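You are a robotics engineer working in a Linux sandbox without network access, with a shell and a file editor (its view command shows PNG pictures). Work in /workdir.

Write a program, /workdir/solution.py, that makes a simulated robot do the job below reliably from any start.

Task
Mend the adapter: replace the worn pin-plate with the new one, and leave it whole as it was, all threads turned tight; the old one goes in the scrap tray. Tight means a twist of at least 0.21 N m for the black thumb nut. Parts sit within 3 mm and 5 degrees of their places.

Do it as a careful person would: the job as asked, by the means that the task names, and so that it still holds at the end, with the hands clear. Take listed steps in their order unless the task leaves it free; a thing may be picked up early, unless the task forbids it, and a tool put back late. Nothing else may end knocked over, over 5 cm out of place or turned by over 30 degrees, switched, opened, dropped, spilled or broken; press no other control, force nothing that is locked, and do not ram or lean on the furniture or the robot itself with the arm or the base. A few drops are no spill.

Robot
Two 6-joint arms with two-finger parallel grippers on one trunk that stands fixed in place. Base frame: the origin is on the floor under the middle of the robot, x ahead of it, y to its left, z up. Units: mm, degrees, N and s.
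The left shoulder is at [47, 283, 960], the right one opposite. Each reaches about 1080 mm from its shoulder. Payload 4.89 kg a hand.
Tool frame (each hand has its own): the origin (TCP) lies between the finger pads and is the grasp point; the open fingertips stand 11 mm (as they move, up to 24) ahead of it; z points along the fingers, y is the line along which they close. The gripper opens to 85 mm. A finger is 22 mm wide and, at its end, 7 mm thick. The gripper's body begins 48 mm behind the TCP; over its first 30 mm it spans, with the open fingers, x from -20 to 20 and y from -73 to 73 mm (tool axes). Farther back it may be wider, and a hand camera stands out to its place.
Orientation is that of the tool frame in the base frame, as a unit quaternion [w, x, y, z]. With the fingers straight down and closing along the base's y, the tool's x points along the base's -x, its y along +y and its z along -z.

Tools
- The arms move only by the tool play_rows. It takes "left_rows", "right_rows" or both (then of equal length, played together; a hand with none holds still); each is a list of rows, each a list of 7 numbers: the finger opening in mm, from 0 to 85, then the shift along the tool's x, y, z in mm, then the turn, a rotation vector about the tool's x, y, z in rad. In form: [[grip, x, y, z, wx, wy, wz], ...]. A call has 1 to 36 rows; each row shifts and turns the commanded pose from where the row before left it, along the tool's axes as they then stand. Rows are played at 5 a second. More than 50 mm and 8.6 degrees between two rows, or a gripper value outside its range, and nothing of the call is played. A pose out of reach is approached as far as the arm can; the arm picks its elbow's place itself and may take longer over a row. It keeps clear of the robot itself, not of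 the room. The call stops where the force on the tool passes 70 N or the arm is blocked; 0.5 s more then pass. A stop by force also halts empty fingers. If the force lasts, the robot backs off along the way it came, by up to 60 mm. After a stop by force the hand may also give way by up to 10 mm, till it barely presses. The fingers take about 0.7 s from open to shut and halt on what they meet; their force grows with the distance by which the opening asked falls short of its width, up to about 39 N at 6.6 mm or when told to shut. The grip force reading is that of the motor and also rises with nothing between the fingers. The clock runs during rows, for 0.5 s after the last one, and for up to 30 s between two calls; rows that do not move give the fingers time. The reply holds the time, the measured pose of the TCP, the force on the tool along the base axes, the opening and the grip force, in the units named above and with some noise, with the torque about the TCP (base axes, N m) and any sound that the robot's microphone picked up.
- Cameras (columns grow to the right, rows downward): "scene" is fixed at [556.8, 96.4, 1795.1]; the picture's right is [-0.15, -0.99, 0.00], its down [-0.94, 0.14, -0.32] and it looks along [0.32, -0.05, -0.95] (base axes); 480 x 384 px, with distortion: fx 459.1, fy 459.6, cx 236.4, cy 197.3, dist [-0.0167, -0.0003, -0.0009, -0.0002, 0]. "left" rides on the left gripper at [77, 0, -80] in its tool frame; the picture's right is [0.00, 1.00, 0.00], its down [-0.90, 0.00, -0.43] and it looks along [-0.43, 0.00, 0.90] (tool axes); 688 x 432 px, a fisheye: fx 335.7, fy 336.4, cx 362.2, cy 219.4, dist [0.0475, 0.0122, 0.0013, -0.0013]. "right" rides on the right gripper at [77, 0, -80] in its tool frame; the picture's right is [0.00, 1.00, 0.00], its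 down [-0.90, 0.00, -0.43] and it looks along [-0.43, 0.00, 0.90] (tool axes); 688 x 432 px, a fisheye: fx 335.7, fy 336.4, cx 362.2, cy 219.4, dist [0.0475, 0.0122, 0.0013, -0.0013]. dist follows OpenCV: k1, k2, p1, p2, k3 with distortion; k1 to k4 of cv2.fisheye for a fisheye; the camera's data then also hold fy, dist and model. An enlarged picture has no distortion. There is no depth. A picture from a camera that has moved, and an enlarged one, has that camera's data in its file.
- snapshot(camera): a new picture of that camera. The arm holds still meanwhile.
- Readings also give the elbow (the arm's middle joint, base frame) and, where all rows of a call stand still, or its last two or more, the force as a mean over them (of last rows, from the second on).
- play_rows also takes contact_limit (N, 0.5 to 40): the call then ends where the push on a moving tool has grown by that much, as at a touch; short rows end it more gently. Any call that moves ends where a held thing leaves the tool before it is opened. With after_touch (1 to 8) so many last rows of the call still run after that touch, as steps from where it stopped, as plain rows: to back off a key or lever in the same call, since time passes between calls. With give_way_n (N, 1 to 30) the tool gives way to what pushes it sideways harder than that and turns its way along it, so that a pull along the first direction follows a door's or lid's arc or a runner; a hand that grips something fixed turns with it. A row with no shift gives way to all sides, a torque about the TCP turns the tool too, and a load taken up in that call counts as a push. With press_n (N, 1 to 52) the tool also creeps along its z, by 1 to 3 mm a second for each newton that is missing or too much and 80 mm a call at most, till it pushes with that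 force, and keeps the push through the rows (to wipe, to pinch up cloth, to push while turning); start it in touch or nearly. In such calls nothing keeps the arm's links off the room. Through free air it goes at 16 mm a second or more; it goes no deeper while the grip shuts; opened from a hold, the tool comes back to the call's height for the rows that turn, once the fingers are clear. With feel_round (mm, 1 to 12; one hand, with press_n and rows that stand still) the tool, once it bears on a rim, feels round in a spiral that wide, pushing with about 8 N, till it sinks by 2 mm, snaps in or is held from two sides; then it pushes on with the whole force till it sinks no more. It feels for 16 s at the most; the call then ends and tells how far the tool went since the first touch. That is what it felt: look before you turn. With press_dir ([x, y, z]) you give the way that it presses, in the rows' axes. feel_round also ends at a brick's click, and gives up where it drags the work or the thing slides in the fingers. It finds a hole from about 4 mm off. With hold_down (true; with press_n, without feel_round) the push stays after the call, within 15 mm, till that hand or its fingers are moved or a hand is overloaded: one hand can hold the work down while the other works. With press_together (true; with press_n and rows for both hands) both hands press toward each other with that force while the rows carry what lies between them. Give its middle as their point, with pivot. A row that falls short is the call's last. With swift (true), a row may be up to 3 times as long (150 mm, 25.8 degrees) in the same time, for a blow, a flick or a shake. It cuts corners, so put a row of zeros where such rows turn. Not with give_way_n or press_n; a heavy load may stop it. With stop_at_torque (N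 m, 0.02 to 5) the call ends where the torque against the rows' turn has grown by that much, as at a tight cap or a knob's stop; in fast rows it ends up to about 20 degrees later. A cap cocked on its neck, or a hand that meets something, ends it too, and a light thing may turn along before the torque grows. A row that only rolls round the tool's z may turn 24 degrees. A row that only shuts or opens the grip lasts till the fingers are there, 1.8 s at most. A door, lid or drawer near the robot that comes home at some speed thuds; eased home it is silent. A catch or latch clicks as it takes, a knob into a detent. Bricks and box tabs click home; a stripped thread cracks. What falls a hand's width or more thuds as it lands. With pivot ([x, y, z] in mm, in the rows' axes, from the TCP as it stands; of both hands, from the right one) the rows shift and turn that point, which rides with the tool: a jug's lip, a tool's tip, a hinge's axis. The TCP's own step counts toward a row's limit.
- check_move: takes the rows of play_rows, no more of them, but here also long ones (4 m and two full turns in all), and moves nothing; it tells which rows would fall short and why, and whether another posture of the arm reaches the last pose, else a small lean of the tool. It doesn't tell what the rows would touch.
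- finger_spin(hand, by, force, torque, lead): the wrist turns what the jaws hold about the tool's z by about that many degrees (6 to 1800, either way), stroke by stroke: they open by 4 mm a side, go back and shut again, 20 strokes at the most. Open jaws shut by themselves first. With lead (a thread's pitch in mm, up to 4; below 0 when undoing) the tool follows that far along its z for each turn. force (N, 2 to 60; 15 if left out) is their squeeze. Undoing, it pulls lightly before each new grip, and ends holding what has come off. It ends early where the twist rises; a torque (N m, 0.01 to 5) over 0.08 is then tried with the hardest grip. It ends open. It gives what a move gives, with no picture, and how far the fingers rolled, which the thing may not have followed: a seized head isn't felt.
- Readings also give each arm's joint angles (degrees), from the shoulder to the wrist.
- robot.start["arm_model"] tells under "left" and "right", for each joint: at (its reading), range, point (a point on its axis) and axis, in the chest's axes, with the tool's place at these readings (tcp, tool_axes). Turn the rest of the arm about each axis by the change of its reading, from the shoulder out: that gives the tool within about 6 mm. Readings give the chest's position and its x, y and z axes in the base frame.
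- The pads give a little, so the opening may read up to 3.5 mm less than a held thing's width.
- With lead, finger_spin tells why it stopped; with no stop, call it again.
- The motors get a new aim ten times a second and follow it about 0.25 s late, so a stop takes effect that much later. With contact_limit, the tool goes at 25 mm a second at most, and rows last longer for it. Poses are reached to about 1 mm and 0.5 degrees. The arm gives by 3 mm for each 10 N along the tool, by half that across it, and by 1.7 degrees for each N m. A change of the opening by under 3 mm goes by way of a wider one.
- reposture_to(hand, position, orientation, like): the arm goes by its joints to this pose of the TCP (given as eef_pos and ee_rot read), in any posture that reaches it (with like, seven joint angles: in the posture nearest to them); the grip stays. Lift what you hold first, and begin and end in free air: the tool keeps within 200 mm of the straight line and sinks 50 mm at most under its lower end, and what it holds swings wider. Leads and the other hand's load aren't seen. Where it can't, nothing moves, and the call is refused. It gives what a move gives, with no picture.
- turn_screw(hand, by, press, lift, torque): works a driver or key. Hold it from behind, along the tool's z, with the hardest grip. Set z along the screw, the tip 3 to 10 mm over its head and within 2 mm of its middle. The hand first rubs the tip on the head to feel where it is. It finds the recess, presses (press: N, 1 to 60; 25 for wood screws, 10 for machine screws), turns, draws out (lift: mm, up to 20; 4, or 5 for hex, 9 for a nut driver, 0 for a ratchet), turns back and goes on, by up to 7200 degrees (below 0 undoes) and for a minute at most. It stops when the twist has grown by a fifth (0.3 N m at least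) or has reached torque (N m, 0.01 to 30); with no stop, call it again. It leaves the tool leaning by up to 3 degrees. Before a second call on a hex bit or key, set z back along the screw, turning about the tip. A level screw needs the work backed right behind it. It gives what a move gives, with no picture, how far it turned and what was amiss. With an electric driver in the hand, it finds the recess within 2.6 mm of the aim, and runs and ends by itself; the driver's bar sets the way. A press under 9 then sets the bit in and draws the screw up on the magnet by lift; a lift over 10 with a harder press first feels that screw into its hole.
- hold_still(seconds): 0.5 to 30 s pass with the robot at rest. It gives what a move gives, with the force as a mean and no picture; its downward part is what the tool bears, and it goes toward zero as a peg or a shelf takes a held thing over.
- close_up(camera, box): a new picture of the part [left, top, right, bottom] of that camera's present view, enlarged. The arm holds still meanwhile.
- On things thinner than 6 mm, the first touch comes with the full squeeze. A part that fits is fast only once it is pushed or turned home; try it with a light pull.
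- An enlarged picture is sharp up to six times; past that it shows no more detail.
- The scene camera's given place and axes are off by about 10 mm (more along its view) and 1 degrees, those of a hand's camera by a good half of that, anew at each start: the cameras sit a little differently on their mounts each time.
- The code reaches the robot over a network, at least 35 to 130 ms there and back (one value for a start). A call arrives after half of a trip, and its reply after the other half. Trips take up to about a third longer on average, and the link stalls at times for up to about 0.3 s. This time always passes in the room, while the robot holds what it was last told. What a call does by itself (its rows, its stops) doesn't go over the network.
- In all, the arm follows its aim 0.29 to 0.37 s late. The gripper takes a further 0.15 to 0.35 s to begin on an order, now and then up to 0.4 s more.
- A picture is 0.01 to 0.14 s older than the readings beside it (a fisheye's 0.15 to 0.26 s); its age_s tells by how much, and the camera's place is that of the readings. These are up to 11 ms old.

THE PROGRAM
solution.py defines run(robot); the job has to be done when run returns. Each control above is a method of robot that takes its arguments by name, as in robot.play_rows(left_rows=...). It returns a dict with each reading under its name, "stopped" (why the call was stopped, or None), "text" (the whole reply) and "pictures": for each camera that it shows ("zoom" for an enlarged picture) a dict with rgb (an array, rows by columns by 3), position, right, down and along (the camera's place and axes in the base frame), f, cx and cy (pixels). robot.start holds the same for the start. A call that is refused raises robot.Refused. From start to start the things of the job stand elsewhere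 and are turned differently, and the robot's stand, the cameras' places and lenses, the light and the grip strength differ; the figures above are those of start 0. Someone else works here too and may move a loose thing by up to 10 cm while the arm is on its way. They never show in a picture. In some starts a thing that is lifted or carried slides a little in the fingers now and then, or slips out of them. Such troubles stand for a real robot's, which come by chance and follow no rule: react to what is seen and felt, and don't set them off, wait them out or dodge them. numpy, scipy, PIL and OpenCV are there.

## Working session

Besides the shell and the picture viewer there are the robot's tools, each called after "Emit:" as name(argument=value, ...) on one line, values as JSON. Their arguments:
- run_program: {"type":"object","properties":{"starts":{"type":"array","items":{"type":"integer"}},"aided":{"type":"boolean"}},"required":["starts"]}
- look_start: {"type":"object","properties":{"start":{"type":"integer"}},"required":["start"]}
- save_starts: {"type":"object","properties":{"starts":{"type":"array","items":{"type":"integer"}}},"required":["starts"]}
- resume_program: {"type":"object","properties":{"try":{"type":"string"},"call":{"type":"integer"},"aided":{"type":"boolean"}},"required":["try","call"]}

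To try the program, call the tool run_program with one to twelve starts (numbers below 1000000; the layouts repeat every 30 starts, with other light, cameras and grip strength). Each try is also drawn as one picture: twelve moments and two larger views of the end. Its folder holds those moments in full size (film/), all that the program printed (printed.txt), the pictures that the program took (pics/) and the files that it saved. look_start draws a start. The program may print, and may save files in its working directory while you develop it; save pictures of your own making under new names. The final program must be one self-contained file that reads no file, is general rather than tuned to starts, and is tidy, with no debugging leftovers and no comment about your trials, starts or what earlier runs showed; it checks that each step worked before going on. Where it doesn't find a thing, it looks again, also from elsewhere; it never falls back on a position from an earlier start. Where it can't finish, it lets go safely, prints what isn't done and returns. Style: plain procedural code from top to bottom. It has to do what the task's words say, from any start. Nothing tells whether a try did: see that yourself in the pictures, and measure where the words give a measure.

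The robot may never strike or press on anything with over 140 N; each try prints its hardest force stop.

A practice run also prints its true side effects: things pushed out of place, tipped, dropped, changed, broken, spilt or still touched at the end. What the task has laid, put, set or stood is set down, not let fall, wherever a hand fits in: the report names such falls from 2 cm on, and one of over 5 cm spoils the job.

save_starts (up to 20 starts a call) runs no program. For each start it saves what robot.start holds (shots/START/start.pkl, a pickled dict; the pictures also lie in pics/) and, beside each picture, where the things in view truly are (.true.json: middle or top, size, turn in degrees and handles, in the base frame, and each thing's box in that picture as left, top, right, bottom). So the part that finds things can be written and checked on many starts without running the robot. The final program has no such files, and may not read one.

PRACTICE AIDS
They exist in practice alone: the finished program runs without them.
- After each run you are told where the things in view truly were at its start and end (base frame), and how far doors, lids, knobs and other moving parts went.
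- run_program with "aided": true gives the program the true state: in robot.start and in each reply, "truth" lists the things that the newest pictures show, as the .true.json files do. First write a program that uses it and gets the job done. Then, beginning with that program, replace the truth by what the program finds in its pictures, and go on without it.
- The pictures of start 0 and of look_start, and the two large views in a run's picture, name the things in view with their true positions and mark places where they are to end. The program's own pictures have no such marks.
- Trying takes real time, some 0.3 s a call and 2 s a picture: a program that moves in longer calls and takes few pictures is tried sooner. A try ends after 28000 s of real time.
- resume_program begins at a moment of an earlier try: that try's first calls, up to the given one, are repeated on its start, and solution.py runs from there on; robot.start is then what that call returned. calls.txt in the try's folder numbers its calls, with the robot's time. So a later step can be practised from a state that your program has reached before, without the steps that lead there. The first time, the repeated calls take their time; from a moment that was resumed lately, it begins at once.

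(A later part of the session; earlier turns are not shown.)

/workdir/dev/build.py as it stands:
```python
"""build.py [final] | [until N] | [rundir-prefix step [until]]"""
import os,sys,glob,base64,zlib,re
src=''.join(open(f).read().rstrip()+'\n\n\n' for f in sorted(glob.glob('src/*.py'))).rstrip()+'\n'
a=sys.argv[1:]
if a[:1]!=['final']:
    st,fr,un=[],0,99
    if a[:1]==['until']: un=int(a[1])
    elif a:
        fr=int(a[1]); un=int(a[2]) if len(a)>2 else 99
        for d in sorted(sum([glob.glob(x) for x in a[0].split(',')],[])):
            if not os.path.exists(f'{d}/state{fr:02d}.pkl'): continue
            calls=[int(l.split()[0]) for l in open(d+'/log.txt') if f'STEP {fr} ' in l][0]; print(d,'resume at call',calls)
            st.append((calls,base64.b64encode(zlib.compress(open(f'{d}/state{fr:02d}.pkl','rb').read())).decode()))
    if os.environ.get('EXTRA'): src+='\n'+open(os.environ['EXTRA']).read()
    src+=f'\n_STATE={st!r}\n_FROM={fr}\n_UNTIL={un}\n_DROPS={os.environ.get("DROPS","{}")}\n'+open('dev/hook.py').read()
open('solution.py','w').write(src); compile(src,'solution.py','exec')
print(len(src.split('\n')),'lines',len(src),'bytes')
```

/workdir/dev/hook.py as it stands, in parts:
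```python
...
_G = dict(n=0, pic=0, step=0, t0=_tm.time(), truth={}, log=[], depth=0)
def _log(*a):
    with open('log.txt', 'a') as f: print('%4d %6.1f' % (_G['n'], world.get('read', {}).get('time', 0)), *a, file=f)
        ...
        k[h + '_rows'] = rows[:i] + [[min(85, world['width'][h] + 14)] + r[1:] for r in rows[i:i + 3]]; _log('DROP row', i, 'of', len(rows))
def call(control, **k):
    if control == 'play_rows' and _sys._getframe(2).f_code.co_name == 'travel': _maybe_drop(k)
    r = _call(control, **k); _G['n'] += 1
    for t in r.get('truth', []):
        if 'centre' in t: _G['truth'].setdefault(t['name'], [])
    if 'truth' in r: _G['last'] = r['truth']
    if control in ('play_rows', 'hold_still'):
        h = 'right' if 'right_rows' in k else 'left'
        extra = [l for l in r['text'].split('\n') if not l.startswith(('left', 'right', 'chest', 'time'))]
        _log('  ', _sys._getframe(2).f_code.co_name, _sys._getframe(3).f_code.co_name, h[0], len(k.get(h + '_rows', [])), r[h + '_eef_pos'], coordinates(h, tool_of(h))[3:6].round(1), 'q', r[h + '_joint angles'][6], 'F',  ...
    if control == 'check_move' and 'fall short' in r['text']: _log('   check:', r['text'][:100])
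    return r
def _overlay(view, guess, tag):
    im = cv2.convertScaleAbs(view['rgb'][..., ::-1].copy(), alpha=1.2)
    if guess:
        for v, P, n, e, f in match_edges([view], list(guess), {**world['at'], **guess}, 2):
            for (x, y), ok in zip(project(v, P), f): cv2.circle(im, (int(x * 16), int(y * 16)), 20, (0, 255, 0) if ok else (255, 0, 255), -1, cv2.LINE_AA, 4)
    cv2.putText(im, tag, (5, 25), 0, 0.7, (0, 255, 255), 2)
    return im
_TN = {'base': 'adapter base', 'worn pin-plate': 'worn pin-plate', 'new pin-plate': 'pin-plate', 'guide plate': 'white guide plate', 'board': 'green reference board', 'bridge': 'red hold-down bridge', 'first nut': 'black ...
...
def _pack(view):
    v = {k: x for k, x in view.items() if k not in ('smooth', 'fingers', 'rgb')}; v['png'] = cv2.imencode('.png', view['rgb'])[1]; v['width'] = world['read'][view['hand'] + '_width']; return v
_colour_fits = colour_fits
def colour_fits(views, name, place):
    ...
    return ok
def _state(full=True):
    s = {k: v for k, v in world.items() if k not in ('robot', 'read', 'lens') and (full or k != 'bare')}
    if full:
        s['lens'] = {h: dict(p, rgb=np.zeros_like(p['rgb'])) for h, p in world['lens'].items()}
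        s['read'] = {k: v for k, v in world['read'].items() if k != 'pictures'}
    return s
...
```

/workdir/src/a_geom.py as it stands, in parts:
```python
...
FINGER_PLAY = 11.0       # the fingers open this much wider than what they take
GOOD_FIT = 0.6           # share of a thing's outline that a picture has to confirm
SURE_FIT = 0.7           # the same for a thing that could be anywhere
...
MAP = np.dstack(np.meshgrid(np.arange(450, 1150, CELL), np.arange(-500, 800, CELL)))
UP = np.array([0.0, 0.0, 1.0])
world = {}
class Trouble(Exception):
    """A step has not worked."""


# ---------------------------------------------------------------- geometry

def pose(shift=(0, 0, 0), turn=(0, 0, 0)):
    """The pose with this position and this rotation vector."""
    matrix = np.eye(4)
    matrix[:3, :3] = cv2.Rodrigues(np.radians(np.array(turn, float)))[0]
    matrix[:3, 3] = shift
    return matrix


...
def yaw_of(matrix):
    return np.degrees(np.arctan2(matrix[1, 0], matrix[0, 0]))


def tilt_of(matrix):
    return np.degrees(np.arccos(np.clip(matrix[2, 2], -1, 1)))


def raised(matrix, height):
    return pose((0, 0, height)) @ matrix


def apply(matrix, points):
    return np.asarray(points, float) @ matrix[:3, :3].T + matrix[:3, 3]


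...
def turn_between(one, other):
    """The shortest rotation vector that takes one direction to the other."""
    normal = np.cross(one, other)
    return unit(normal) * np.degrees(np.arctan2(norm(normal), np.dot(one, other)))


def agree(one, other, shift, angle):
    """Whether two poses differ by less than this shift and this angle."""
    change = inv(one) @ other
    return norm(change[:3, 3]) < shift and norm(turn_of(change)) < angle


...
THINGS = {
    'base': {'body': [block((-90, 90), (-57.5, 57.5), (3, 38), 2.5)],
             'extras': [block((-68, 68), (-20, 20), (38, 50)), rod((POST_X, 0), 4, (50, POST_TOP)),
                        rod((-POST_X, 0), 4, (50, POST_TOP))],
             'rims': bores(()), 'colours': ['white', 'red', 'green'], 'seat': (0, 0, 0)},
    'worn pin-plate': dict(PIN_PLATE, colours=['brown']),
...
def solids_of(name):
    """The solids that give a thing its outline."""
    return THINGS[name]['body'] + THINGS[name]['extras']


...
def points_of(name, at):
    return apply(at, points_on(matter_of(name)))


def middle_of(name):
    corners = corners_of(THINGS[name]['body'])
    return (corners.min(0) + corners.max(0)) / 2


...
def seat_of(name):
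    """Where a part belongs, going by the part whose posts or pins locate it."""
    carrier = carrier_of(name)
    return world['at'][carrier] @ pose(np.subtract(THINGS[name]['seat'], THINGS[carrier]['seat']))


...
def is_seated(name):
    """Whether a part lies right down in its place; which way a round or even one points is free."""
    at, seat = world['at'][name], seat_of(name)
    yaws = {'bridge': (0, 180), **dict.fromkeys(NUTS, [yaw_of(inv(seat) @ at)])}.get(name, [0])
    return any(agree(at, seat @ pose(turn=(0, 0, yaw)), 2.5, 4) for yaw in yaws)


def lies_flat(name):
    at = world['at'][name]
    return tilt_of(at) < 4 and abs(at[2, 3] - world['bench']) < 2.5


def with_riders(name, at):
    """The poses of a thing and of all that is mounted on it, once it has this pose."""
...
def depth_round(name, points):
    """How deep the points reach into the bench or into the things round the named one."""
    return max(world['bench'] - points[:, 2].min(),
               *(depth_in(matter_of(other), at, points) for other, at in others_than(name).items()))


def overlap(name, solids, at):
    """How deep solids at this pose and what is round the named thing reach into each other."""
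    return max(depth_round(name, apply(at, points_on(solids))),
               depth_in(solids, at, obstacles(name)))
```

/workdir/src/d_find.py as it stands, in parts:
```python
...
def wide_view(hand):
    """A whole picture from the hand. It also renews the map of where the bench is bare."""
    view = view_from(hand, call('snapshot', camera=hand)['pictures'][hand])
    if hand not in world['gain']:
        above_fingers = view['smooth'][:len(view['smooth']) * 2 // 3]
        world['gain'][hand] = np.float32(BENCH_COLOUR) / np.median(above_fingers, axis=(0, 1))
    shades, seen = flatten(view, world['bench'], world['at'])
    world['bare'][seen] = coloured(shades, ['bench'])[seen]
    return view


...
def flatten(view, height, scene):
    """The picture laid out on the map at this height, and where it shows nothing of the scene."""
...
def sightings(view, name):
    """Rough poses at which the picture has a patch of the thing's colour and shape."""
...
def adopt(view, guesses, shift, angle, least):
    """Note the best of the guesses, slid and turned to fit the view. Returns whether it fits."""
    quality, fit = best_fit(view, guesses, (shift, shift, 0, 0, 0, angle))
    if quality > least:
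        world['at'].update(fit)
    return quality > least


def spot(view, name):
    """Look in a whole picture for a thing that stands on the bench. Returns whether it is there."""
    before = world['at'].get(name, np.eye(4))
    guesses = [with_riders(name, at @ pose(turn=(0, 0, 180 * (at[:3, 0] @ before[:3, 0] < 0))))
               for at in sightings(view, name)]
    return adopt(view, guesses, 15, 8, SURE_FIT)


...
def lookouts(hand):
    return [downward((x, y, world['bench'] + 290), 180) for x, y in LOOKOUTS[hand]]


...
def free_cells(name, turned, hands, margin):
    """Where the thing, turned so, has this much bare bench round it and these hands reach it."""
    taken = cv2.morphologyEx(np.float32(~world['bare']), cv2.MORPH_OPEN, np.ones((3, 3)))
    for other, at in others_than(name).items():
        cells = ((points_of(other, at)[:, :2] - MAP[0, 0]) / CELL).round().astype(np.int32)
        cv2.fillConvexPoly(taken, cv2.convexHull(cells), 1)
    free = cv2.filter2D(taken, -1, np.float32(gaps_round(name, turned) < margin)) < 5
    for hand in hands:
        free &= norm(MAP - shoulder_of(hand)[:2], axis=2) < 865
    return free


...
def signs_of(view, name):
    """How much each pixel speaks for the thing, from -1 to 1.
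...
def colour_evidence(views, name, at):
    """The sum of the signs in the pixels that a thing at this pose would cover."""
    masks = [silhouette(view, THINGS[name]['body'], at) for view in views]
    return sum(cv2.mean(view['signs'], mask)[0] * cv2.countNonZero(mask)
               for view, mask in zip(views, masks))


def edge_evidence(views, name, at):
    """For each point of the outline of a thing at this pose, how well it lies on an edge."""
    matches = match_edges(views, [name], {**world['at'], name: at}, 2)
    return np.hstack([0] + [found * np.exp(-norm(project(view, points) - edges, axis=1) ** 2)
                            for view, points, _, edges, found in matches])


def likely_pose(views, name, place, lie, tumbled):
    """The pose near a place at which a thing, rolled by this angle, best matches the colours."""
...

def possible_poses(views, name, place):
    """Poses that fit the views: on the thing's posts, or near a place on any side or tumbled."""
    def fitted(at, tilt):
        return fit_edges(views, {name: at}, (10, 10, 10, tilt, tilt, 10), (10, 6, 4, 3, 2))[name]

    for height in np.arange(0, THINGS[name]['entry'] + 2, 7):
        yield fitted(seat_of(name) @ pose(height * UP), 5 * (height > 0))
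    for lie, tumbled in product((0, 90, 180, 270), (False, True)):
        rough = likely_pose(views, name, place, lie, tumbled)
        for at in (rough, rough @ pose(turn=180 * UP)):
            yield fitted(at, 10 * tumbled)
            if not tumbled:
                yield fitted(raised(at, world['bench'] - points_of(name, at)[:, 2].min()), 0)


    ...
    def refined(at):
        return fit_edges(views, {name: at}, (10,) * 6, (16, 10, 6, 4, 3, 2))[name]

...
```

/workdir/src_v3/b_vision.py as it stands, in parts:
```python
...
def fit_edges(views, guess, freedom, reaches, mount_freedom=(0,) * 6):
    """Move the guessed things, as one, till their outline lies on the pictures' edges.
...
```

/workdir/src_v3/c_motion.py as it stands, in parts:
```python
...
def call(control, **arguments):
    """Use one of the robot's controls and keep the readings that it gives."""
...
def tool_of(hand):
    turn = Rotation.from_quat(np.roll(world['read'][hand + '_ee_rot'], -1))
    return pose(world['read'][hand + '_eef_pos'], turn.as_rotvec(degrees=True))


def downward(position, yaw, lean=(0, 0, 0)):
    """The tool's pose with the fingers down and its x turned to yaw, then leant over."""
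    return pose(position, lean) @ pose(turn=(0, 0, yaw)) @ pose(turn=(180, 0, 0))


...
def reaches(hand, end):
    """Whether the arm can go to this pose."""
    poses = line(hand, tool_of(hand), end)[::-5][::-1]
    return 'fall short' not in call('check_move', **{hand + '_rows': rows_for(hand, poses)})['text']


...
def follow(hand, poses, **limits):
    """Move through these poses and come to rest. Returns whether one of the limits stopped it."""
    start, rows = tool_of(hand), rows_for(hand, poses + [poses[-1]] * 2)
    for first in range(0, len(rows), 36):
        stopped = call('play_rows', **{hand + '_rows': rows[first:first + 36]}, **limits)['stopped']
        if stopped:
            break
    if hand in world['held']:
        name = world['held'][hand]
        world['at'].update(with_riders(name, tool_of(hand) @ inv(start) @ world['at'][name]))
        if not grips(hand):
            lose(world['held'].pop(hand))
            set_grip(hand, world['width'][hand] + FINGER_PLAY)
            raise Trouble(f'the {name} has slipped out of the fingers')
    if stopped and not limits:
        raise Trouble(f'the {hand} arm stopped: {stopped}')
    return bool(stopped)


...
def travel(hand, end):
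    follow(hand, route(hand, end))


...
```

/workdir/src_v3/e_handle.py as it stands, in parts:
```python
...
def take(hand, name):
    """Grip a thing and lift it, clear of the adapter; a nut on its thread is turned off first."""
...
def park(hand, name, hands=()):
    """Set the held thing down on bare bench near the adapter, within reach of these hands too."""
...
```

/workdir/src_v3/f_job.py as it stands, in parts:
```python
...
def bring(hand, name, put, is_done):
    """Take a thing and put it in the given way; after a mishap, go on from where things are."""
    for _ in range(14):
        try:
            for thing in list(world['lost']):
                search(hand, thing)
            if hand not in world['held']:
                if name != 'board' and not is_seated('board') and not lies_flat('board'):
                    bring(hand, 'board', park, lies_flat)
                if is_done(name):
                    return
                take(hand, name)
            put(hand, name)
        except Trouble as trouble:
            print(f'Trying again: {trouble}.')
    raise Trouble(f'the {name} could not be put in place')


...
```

```bash
cd /workdir; python - <<'E'
s=open('src/d_find.py').read()
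i=s.index("def possible_poses")
s=s[:i]+'''def refined(views, name, at, tilt):
    """The pose near this one that fits the edges, if it may tilt by about this much."""
    return fit_edges(views, {name: at}, (10, 10, 10, tilt, tilt, 10), (10, 6, 4, 3, 2))[name]


def possible_poses(views, name, place):
    """Poses that fit the views: on the thing's posts, or near a place, on any side or tumbled."""
    for height in np.arange(0, THINGS[name]['entry'] + 2, 7):
        yield refined(views, name, seat_of(name) @ pose(height * UP), 5 * (height > 0))
    for lie, tumbled in product((0, 90, 180, 270), (False, True)):
        rough = likely_pose(views, name, place, lie, tumbled)
        drop = points_of(name, rough)[:, 2].min() - world['bench']
        for yaw, height in product((0, 180), (0,) if tumbled else (0, -drop)):
            yield refined(views, name, raised(rough, height) @ pose(turn=yaw * UP), 10 * tumbled)


def levelled(name, at):
    """The pose with the thing exactly on one of its sides, if it is nearly so.

    A plate's outline is the same from both sides; it is taken to lie right way up.
    """
    if 'plate' in name and tilt_of(at) > 100:
        at = at @ pose(2 * middle_of(name), (180, 0, 0))
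    nearest = max(np.r_[at[:3, :3].T, -at[:3, :3].T], key=lambda axis: axis[2])
    middle = apply(at, middle_of(name))
    level = pose(middle, turn_between(nearest, UP)) @ pose(-middle) @ at
    return level if np.abs(points_of(name, level) - points_of(name, at)).max() < 2.5 else at


def recognise(views, name, place):
    """The pose in which the views show a thing near a place, or None."""
    def merit(at):
        """The evidence for a pose, less if the thing would float or sink into something."""
        gap = max(depth_round(name, points_of(name, at)), -overlap(name, solids_of(name), at))
        return (max(colour_evidence(views, name, at), 0) * sum(edge_evidence(views, name, at) - 0.4)
                * np.interp(gap, (1.5, 5.5, 60), (1, 0.7, 0.2)))

    views = [dict(view, signs=signs_of(view, name)) for view in views]
    at = max(possible_poses(views, name, place), key=merit)
    for shift, turn in np.random.default_rng(0).normal(0, 5, (25, 2, 3)):
        at = max(at, refined(views, name, at @ pose(shift, turn), 10), key=merit)
    if colour_evidence(views, name, at) < 400 or edge_evidence(views, name, at).mean() < 0.5:
        return None
    return levelled(name, at)


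def views_round(hand, place):
    """Pictures of a place from several sides."""
    views, world['grip'][hand] = [], 85
    for offset in ((-30, 0), (-40, 120), (-140, 0), (-40, -120)):
        tool = downward((*np.clip(place + offset, *work_area()), world['bench'] + 170), 180)
        if reaches(hand, tool):
            travel(hand, tool)
            views.append(wide_view(hand))
    return views


def search(hand, name):
    """Find a lost thing: under where it was last, else wherever something looks like it."""
    def places():
        yield world['lost'][name][:2, 3]
        for lookout in lookouts(hand):
            travel(hand, lookout)
            yield from (at[:2, 3] for at in sightings(wide_view(hand), name)[:2])

    for place in places():
        views = views_round(hand, place)
        at = recognise(views, name, place) if len(views) > 1 else None
        if at is not None:
            del world['lost'][name]
            world['at'][name] = at
            if is_seated(name):
                world['at'][name] = seat_of(name)
            return
    raise Trouble(f'the {name} is nowhere to be seen')
'''
open('src/d_find.py','w').write(s)
E
export OMP_NUM_THREADS=1 OPENBLAS_NUM_THREADS=1; (python dev/t12.py 0 > /tmp/a0.txt 2>&1 & python dev/t12.py 1 > /tmp/a1.txt 2>&1; wait); cat /tmp/a0.txt /tmp/a1.txt | sort | cut -c1-130
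```

```text
12/007  first  12 d   1.4 fill 0.58 em 0.78 n  213 sup 0.98 tilt   0 gap  0.2 | NEG None 6s
12/010  first   5 d   0.9 fill 0.60 em 0.79 n  213 sup 0.98 tilt   0 gap  0.1 | NEG None 6s
12/018  first  15 d   1.2 fill 0.58 em 0.78 n  213 sup 0.98 tilt   0 gap  0.3 | NEG None 6s
12/031  bridg  57 d   0.7 fill 0.54 em 0.77 n  608 sup 0.96 tilt   0 gap -0.5 | NEG None 9s
12/038  board  48 d   0.3 fill 0.54 em 0.76 n  812 sup 0.96 tilt   9 gap  0.5 | NEG None 7s
12/038  guide  49 d   2.5 fill 0.82 em 0.72 n  759 sup 0.83 tilt  10 gap  0.0 | NEG fill 0.23 em 0.79 n  759 sup 0.95 tilt  10 gap
12/040  board  48 d   0.2 fill 0.54 em 0.79 n  812 sup 0.96 tilt   9 gap  0.2 | NEG None 6s
12/040  guide  50 d   0.8 fill 0.81 em 0.83 n  764 sup 0.93 tilt   9 gap  0.2 | NEG fill 0.23 em 0.83 n  764 sup 0.92 tilt   9 gap
12/078  board   1 d   0.3 fill 0.48 em 0.78 n  812 sup 0.98 tilt   0 gap  0.3 | NEG None 7s
12/078  guide 162 d   2.6 fill 0.65 em 0.81 n  653 sup 0.88 tilt   9 gap  0.5 | NEG fill 0.23 em 0.54 n  503 sup 0.67 tilt  27 gap
12/081  board 162 d   0.3 fill 0.38 em 0.78 n  607 sup 0.98 tilt   0 gap  0.3 | NEG None 7s
12/081  guide   1 d   2.7 fill 0.88 em 0.77 n  793 sup 0.88 tilt   9 gap  0.7 | NEG fill 0.19 em 0.65 n  342 sup 0.86 tilt  26 gap
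13/010  secon  27 d   1.6 fill 0.65 em 0.76 n  213 sup 0.98 tilt   0 gap  0.3 | NEG None 6s
13/014  secon   4 d   1.8 fill 0.62 em 0.76 n  213 sup 0.98 tilt   0 gap  0.2 | NEG None 6s
13/041  bridg  49 d   0.3 fill 0.55 em 0.73 n  849 sup 0.94 tilt   0 gap  0.1 | NEG fill 0.05 em 0.73 n  849 sup 0.94 tilt   0 gap
13/042  bridg   3 d   0.3 fill 0.52 em 0.68 n  916 sup 0.95 tilt   0 gap  0.2 | NEG fill 0.08 em 0.68 n  914 sup 0.95 tilt   0 gap
13/063  worn   67 d   0.3 fill 0.61 em 0.71 n  723 sup 0.99 tilt   0 gap  0.2 | NEG None 7s
15/007  first   7 d   6.6 fill 0.46 em 0.68 n  232 sup 0.90 tilt  48 gap  0.3 | NEG None 6s
15/026  bridg   1 d   0.3 fill 0.68 em 0.74 n  832 sup 0.94 tilt   0 gap -0.4 | NEG None 9s
19/013  bridg   1 d   0.3 fill 0.43 em 0.72 n  919 sup 0.92 tilt   0 gap  0.1 | NEG None 9s
19/015  bridg  67 d   0.5 fill 0.41 em 0.73 n  837 sup 0.92 tilt   0 gap  0.4 | NEG None 9s
19/029  new p  44 d   2.6 fill 0.86 em 0.76 n  777 sup 0.92 tilt  18 gap  0.3 | NEG fill 0.02 em 0.67 n  777 sup 0.81 tilt  18 gap
19/043  bridg  45 d   0.2 fill 0.52 em 0.70 n 1020 sup 0.93 tilt 180 gap  0.5 | NEG None 12s
19/045  bridg   0 d   0.3 fill 0.44 em 0.68 n 1022 sup 0.93 tilt 180 gap  0.3 | NEG None 11s
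20/015  board   1 d   0.5 fill 0.45 em 0.71 n  726 sup 0.96 tilt   0 gap  0.0 | NEG None 7s
20/015  guide   1 d   0.4 fill 0.80 em 0.75 n  698 sup 0.93 tilt   0 gap -0.7 | NEG fill 0.22 em 0.75 n  698 sup 0.94 tilt   0 gap
20/016  board   1 d   0.4 fill 0.44 em 0.68 n  726 sup 0.97 tilt   0 gap  0.0 | NEG None 7s
20/016  guide   1 d   0.5 fill 0.79 em 0.69 n  699 sup 0.96 tilt   0 gap -0.7 | NEG fill 0.22 em 0.68 n  698 sup 0.96 tilt   0 gap
21/016  board  33 d   0.5 fill 0.46 em 0.78 n  812 sup 0.97 tilt  16 gap  0.4 | NEG None 7s
21/016  guide  37 d   0.4 fill 0.55 em 0.87 n  757 sup 0.98 tilt  17 gap  0.1 | NEG fill 0.22 em 0.87 n  757 sup 0.98 tilt  17 gap
21/018  board  33 d   0.3 fill 0.47 em 0.76 n  812 sup 0.96 tilt  17 gap  0.8 | NEG None 7s
21/018  guide  37 d   0.8 fill 0.56 em 0.83 n  758 sup 0.97 tilt  17 gap  0.6 | NEG fill 0.22 em 0.75 n  758 sup 0.89 tilt  17 gap
21/327  board  16 d   0.5 fill 0.47 em 0.77 n  811 sup 0.97 tilt  19 gap  0.1 | NEG None 6s
21/327  guide  18 d   0.5 fill 0.49 em 0.84 n  756 sup 0.99 tilt  19 gap  0.2 | NEG fill 0.24 em 0.84 n  756 sup 0.99 tilt  19 gap
22/016  board  36 d   0.7 fill 0.46 em 0.67 n  799 sup 0.95 tilt   0 gap  0.4 | NEG None 7s
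22/016  guide  36 d   0.8 fill 0.19 em 0.72 n  769 sup 0.91 tilt   0 gap  1.0 | NEG fill 0.22 em 0.72 n  769 sup 0.91 tilt   0 gap
22/018  board  36 d   0.6 fill 0.46 em 0.57 n  810 sup 0.96 tilt   0 gap  0.8 | NEG None 7s
22/018  guide  36 d   1.3 fill 0.18 em 0.58 n  772 sup 0.92 tilt   0 gap  0.9 | NEG fill 0.21 em 0.58 n  772 sup 0.91 tilt   0 gap
23/019  worn   64 d   0.4 fill 0.56 em 0.80 n  624 sup 0.99 tilt   0 gap  0.4 | NEG None 7s
23/033  bridg   2 d   0.5 fill 0.30 em 0.74 n  553 sup 0.95 tilt  12 gap -4.0 | NEG None 9s
23/053  worn   25 d   0.6 fill 0.63 em 0.73 n  724 sup 0.93 tilt   0 gap  0.3 | NEG None 7s
6/010   secon  22 d   1.4 fill 0.67 em 0.68 n  293 sup 0.92 tilt 180 gap  0.5 | NEG None 6s
6/016   secon   2 d   0.7 fill 0.31 em 0.70 n  293 sup 0.88 tilt  90 gap  0.7 | NEG None 6s
6/025   board  10 d   0.5 fill 0.48 em 0.66 n  748 sup 0.94 tilt   0 gap  0.9 | NEG None 7s
6/025   guide  10 d   0.2 fill 0.85 em 0.70 n  793 sup 0.84 tilt   0 gap  0.4 | NEG fill 0.23 em 0.69 n  793 sup 0.84 tilt   0 gap
6/027   board  10 d   0.3 fill 0.47 em 0.64 n  811 sup 0.94 tilt   0 gap  0.4 | NEG None 7s
6/027   guide  10 d   0.7 fill 0.85 em 0.71 n  793 sup 0.90 tilt   0 gap  0.4 | NEG fill 0.22 em 0.71 n  793 sup 0.90 tilt   0 gap
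7/019   worn    2 d   0.3 fill 0.57 em 0.82 n  789 sup 0.96 tilt   0 gap  0.2 | NEG None 7s
7/043   first  36 d   1.8 fill 0.48 em 0.75 n  293 sup 0.95 tilt 180 gap  0.3 | NEG None 6s
7/055   first   3 d   1.4 fill 0.40 em 0.72 n  293 sup 0.94 tilt 180 gap  0.5 | NEG None 6s
7/091   first   2 d   1.7 fill 0.42 em 0.77 n  293 sup 0.92 tilt 180 gap  0.2 | NEG None 6s
8/007   first   9 d   1.5 fill 0.66 em 0.77 n  213 sup 0.98 tilt   0 gap  0.3 | NEG None 6s
8/010   first   5 d   1.5 fill 0.68 em 0.77 n  213 sup 0.98 tilt   0 gap  0.3 | NEG None 6s
8/020   first  19 d   0.9 fill 0.69 em 0.78 n  213 sup 0.98 tilt   0 gap  0.1 | NEG None 6s
8/032   board  22 d   0.3 fill 0.52 em 0.68 n  810 sup 0.96 tilt   0 gap  0.3 | NEG None 7s
8/032   guide  23 d   1.0 fill 0.84 em 0.68 n  778 sup 0.93 tilt   0 gap  0.3 | NEG fill 0.23 em 0.69 n  777 sup 0.93 tilt   0 gap
8/034   board  22 d   0.3 fill 0.52 em 0.70 n  811 sup 0.97 tilt   0 gap  0.0 | NEG None 7s
8/034   guide  23 d   0.6 fill 0.85 em 0.72 n  772 sup 0.91 tilt   0 gap  0.5 | NEG fill 0.24 em 0.72 n  772 sup 0.91 tilt   0 gap
```

```bash
cd /workdir; python - <<'E'
def sub(f,a,b):
    s=open(f).read(); assert s.count(a)==1,(f,a,s.count(a)); open(f,'w').write(s.replace(a,b))
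D='src/d_find.py'
sub(D,"""    for shift, turn in np.random.default_rng(0).normal(0, 5, (25, 2, 3)):
        at = max(at, refined(views, name, at @ pose(shift, turn), 10), key=merit)
""","""    pivot = pose(THINGS[name]['holds'][-1][0][2, 3] * UP)
    nudges = [pose(*nudge) for nudge in np.random.default_rng(0).normal(0, 5, (25, 2, 3))]
    for change in nudges + [pose(turn=turn) for turn in 180 * np.eye(3)]:
        at = max(at, refined(views, name, at @ pivot @ change @ inv(pivot), 10), key=merit)
""")
sub(D,"""    views, world['grip'][hand] = [], 85
    for offset in ((-30, 0), (-40, 120), (-140, 0), (-40, -120)):
        tool = downward((*np.clip(place + offset, *work_area()), world['bench'] + 170), 180)
""","""    views, base = [], world['at']['base'][:2, 3]
    middle = np.clip(place, base - (WORK_ROOM, WORK_ROOM - 100), base + (40, WORK_ROOM - 100))
    world['grip'][hand] = 85
    for offset in ((-30, 0), (-40, 120), (-140, 0), (-40, -120)):
        tool = downward((*(middle + offset), world['bench'] + 170), 180)
""")
sub(D,"""    shades, seen = flatten(view, world['bench'], world['at'])
""","""    shades, seen = flatten(view, world['bench'], world['at'])
    seen = cv2.erode(np.uint8(seen), np.ones((7, 7))) > 0
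""")
sub(D,"""    before = world['at'].get(name, np.eye(4))
    guesses = [with_riders(name, at @ pose(turn=(0, 0, 180 * (at[:3, 0] @ before[:3, 0] < 0))))
               for at in sightings(view, name)]
    return adopt(view, guesses, 15, 8, SURE_FIT)
""","""    places = sightings(view, name)
    if name in world['at']:
        before = world['at'][name]
        places = [at @ pose(turn=(0, 0, 180 * (at[:3, 0] @ before[:3, 0] < 0)))
                  for at in places if norm(at[:2, 3] - before[:2, 3]) < MOVED]
    return adopt(view, [with_riders(name, at) for at in places], 15, 8, SURE_FIT)
""")
sub(D,"""    for hand in hands:
        free &=""","""    free &= np.abs(MAP[..., 1] - world['at']['base'][1, 3]) < WORK_ROOM
    for hand in hands:
        free &=""")
A='src/a_geom.py'
sub(A,"""GOOD_FIT = 0.6 ""","""WORK_ROOM = 400.0        # the hands work no farther than this from the adapter
MOVED = 135.0            # a thing that someone has moved is sought within this distance
GOOD_FIT = 0.6 """)
sub(A,'''    """A step has not worked."""
''','''    """A step has not worked."""


class DeadEnd(Trouble):
    """A step has not worked, and another try would be useless or unsafe."""
''')
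sub('src/c_motion.py',"""        raise Trouble(f'the {hand} arm stopped: {stopped}')
""","""        raise DeadEnd(f'the {hand} arm stopped: {stopped}')
    if not limits and not agree(tool_of(hand), poses[-1], 15, 10):
        raise Trouble(f'the {hand} arm has fallen short')
""")
sub('src/f_job.py','''    """Take a thing and put it in the given way; after a mishap, go on from where things are."""
''','''    """Take a thing and put it in the given way; after a mishap, go on from where things are.

    A board that has come off its pins is laid aside first.
    """
''')
sub('src/f_job.py',"""                if name != 'board' and not is_seated('board') and not lies_flat('board'):
                    bring(hand, 'board', park, lies_flat)
                if is_done(name):
                    return
                take(hand, name)
            put(hand, name)
        except Trouble as trouble:
""","""                if not is_seated('board') and not lies_flat('board'):
                    take(hand, 'board')
                elif is_done(name):
                    return
                else:
                    take(hand, name)
            if world['held'][hand] == name:
                put(hand, name)
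            else:
                park(hand, 'board')
        except DeadEnd:
            raise
        except Trouble as trouble:
""")
s=open('dev/hook.py').read()
i=s.index('_colour_fits = colour_fits'); j=s.index('def _state')
s=s[:i]+'''_recognise = recognise
def recognise(views, name, place):
    _G['pic'] += 1; t0 = _tm.time()
    _pk.dump(dict(views=[_pack(v) for v in views], name=name, place=place, world=_state(False), truth=_G.get('last')), open('x%03d.pkl' % _G['pic'], 'wb'))
    at = _recognise(views, name, place); ok = at is not None
    g = {name: at} if ok else {}
    tr = [(t['centre'], t['yaw'], t['tilt']) for t in _G.get('last', []) if t['name'] == _TN.get(name) and 'centre' in t]
    _log('EXAMINE %03d' % _G['pic'], name, place, ok, *((apply(at, middle_of(name)), 'yaw %.0f tilt %.0f e %.2f' % (yaw_of(at), tilt_of(at), edge_evidence(views, name, at).mean())) if ok else ()), *tr, '%.0fs' % (_tm.time() - t0))
    cv2.imwrite('x%03d.jpg' % _G['pic'], np.hstack([_overlay(v, g, name) for v in views[:2]]))
    return at
'''+s[j:]
s=s.replace("def call(control, **k):\n","def call(control, **k):\n    if _tm.time() - _G['t0'] > 4200 or world['read'].get('time', 0) > 2600: _log('GUARD'); raise SystemExit\n")
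open('dev/hook.py','w').write(s)
E
export OMP_NUM_THREADS=1; python dev/t12.py 015_start12/038 015_start12/078 015_start12/081 015_start15/007 015_start19/029 | cut -c1-110
grep -h "DROPPLAN" runs/015*/log.txt; for r in runs/015*; do echo $r; grep -E "STEP|DROP|PRINT" $r/log.txt | cut -c1-110 | awk '{k=$0; sub(/^ *[0-9]+ +[0-9.]+ /,"",k); if(!(k in s)){s[k]=1; print}}' | grep -v "STEP\|takes" | head -12; done
```

```text
12/038  guide  49 d   0.7 fill 0.82 em 0.79 n  759 sup 0.95 tilt  10 gap  0.1 | NEG fill 0.23 em 0.79 n  759 s
12/038  board  48 d   0.4 fill 0.54 em 0.76 n  812 sup 0.96 tilt   9 gap  0.5 | NEG None 7s
12/078  guide 162 d   0.7 fill 0.66 em 0.88 n  652 sup 0.97 tilt   9 gap  0.5 | NEG fill 0.23 em 0.54 n  503 s
12/078  board   1 d   0.3 fill 0.48 em 0.78 n  812 sup 0.98 tilt   0 gap  0.3 | NEG None 7s
12/081  guide   1 d   0.9 fill 0.88 em 0.85 n  793 sup 0.98 tilt   9 gap  0.6 | NEG fill 0.18 em 0.65 n  340 s
12/081  board 162 d   0.4 fill 0.38 em 0.78 n  607 sup 0.98 tilt   0 gap  0.4 | NEG None 6s
15/007  first   7 d   3.0 fill 0.45 em 0.77 n  285 sup 0.90 tilt 133 gap  0.1 | NEG None 6s
19/029  new p  44 d   2.6 fill 0.86 em 0.76 n  777 sup 0.91 tilt  18 gap  0.3 | NEG fill 0.02 em 0.76 n  777 s
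  64  148.1 DROPPLAN {2, 4, 5}
  66  146.6 DROPPLAN {10, 3, 14}
  67  149.8 DROPPLAN {2, 12, 5}
  64  144.4 DROPPLAN {10, 4, 7}
  66  148.6 DROPPLAN {12, 5, 14}
  65  146.3 DROPPLAN {8, 11, 5}
  67  148.5 DROPPLAN {10, 6, 14}
  65  143.6 DROPPLAN {3, 5, 14}
  67  147.2 DROPPLAN {12, 14, 6}
  65  147.8 DROPPLAN {2, 11, 5}
runs/015_start12
  64  148.1 DROPPLAN {2, 4, 5}
  64  148.1 DROP row 23 of 36
  67  158.3 PRINT Trying again: the first nut has slipped out of the fingers.
  84  188.0 PRINT Trying again: the first nut is not to be seen.
 241  519.6 DROP row 1 of 21
 243  523.4 PRINT Trying again: the bridge has slipped out of the fingers.
 283  608.3 DROP row 13 of 21
 285  613.8 PRINT Trying again: the guide plate has slipped out of the fingers.
 313  665.2 PRINT Trying again: the fingers cannot get at the board.
 519 1099.2 PRINT Trying again: there is no room on the bench for the board.
 519 1099.2 PRINT Trying again: the board could not be put in place.
 533 1127.5 PRINT Trying again: the board has slipped out of the fingers.
runs/015_start13
  66  146.6 DROPPLAN {10, 3, 14}
 121  271.2 DROP row 28 of 36
 124  281.6 PRINT Trying again: the second nut has slipped out of the fingers.
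 155  335.9 PRINT Trying again: the second nut is not to be seen.
 313  658.0 DROP row 10 of 20
 315  663.2 PRINT Trying again: the bridge has slipped out of the fingers.
 526 1100.7 DROP row 8 of 15
 528 1105.5 PRINT Trying again: the worn pin-plate has slipped out of the fingers.
 558 1164.6 PRINT The adapter is mended and tight, and the worn pin-plate is in the scrap tray.
runs/015_start15
  67  149.8 DROPPLAN {2, 12, 5}
  67  149.8 DROP row 16 of 36
  70  158.5 PRINT Trying again: the first nut has slipped out of the fingers.
 183  406.1 PRINT Trying again: the bridge has slipped out of the fingers.
 211  457.5 PRINT Trying again: the fingers cannot get at the bridge.
 251  555.2 PRINT Trying again: the bridge is nowhere to be seen.
 663 1497.2 PRINT Stopped: the bridge could not be put in place. Not done: take off the bridge; take off the g
runs/015_start19
  64  144.4 DROPPLAN {10, 4, 7}
 137  305.8 DROP row 9 of 13
 139  310.6 PRINT Trying again: the bridge has slipped out of the fingers.
 196  432.7 PRINT Trying again: the bridge is not to be seen.
 262  557.6 DROP row 15 of 21
 264  563.3 PRINT Trying again: the new pin-plate has slipped out of the fingers.
 327  688.8 DROP row 10 of 15
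 343  713.5 PRINT Trying again: the fingers cannot get at the bridge.
 365  779.8 PRINT Trying again: the bridge is nowhere to be seen.
 553 1204.2 PRINT Stopped: the bridge could not be put in place. Not done: fit the bridge; fit the second nut;
runs/015_start21
  66  148.6 DROPPLAN {12, 5, 14}
 157  342.8 DROP row 6 of 19
 159  347.5 PRINT Trying again: the guide plate has slipped out of the fingers.
 229  482.2 PRINT Trying again: the fingers cannot get at the board.
 311  647.0 PRINT Trying again: the board is nowhere to be seen.
 370  776.4 PRINT Trying again: the board is not to be seen.
 940 1899.3 PRINT Trying again: the board could not be put in place.
2366 4755.2 PRINT Trying again: the fingers have met something over the board.
6319 12521.8 PRINT Stopped: the guide plate could not be put in place. Not done: take off the guide plate; tak
runs/015_start22
  65  146.3 DROPPLAN {8, 11, 5}
 156  344.2 DROP row 5 of 14
 158  348.1 PRINT Trying again: the guide plate has slipped out of the fingers.
 200  426.3 PRINT Trying again: the fingers cannot get at the board.
 382  789.8 PRINT Trying again: the board could not be put in place.
1270 2494.1 PRINT Trying again: the board is not to be seen.
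2773 5404.7 PRINT Stopped: the guide plate could not be put in place. Not done: take off the guide plate; take
runs/015_start23
  67  148.5 DROPPLAN {10, 6, 14}
 172  376.8 DROP row 4 of 15
 174  381.2 PRINT Trying again: the worn pin-plate has slipped out of the fingers.
 255  550.1 DROP row 13 of 17
 257  556.6 PRINT Trying again: the bridge has slipped out of the fingers.
 438  924.5 DROP row 8 of 13
 453  959.6 PRINT The adapter is mended and tight, and the worn pin-plate is in the scrap tray.
runs/015_start6
  65  143.6 DROPPLAN {3, 5, 14}
 121  269.0 DROP row 13 of 36
 123  275.1 PRINT Trying again: the second nut has slipped out of the fingers.
 230  478.8 DROP row 7 of 14
 232  483.6 PRINT Trying again: the guide plate has slipped out of the fingers.
 260  530.0 PRINT Trying again: the fingers cannot get at the board.
 310  642.9 PRINT Trying again: the board is nowhere to be seen.
 362  741.1 PRINT Trying again: there is no room on the bench for the board.
 482  932.2 PRINT Trying again: the board could not be put in place.
 497  953.1 PRINT Trying again: there is no room on the bench for the guide plate.
 682 1212.2 PRINT Stopped: the guide plate could not be put in place. Not done: take off the guide plate; take
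runs/015_start7
  67  147.2 DROPPLAN {12, 14, 6}
 179  375.0 DROP row 11 of 16
 181  380.0 PRINT Trying again: the worn pin-plate has slipped out of the fingers.
 358  721.5 DROP row 4 of 16
 360  724.9 PRINT Trying again: the first nut has slipped out of the fingers.
 391  780.7 PRINT Trying again: the first nut is not to be seen.
 495  966.7 PRINT The first nut has not gone on; it is gripped anew.
 757 1498.1 PRINT Stopped: the first nut could not be put in place. Not done: fit the first nut; check the ada
runs/015_start8
  65  147.8 DROPPLAN {2, 11, 5}
  65  147.8 DROP row 31 of 36
  68  159.3 PRINT Trying again: the first nut has slipped out of the fingers.
  85  190.4 PRINT Trying again: the first nut is not to be seen.
 248  526.0 DROP row 6 of 14
 250  530.9 PRINT Trying again: the guide plate has slipped out of the fingers.
 292  609.7 PRINT Trying again: the fingers cannot get at the board.
 463  965.2 PRINT Trying again: the board is not to be seen.
 548 1130.7 PRINT Trying again: the board could not be put in place.
 719 1484.8 PRINT Trying again: there is no room on the bench for the board.
 742 1550.7 PRINT Trying again: the left arm stopped: stopped in row 7 (left hand): the force on the tool pass
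 812 1705.5 PRINT Trying again: the left arm stopped: stopped in row 6 (left hand): the force on the tool pass
```

```bash
cd /workdir; sed -i "s/raise Trouble(f'the {name} is nowhere to be seen')/raise DeadEnd(f'the {name} is nowhere to be seen')/" src/d_find.py; DROPS='dict(steps=[2,3,4,5,6,7,8,10,11,12,14],n=3)' python dev/build.py; python -m pyflakes solution.py 2>&1 | head
```

```text
1575 lines 70552 bytes
python3.13: No module named pyflakes
```

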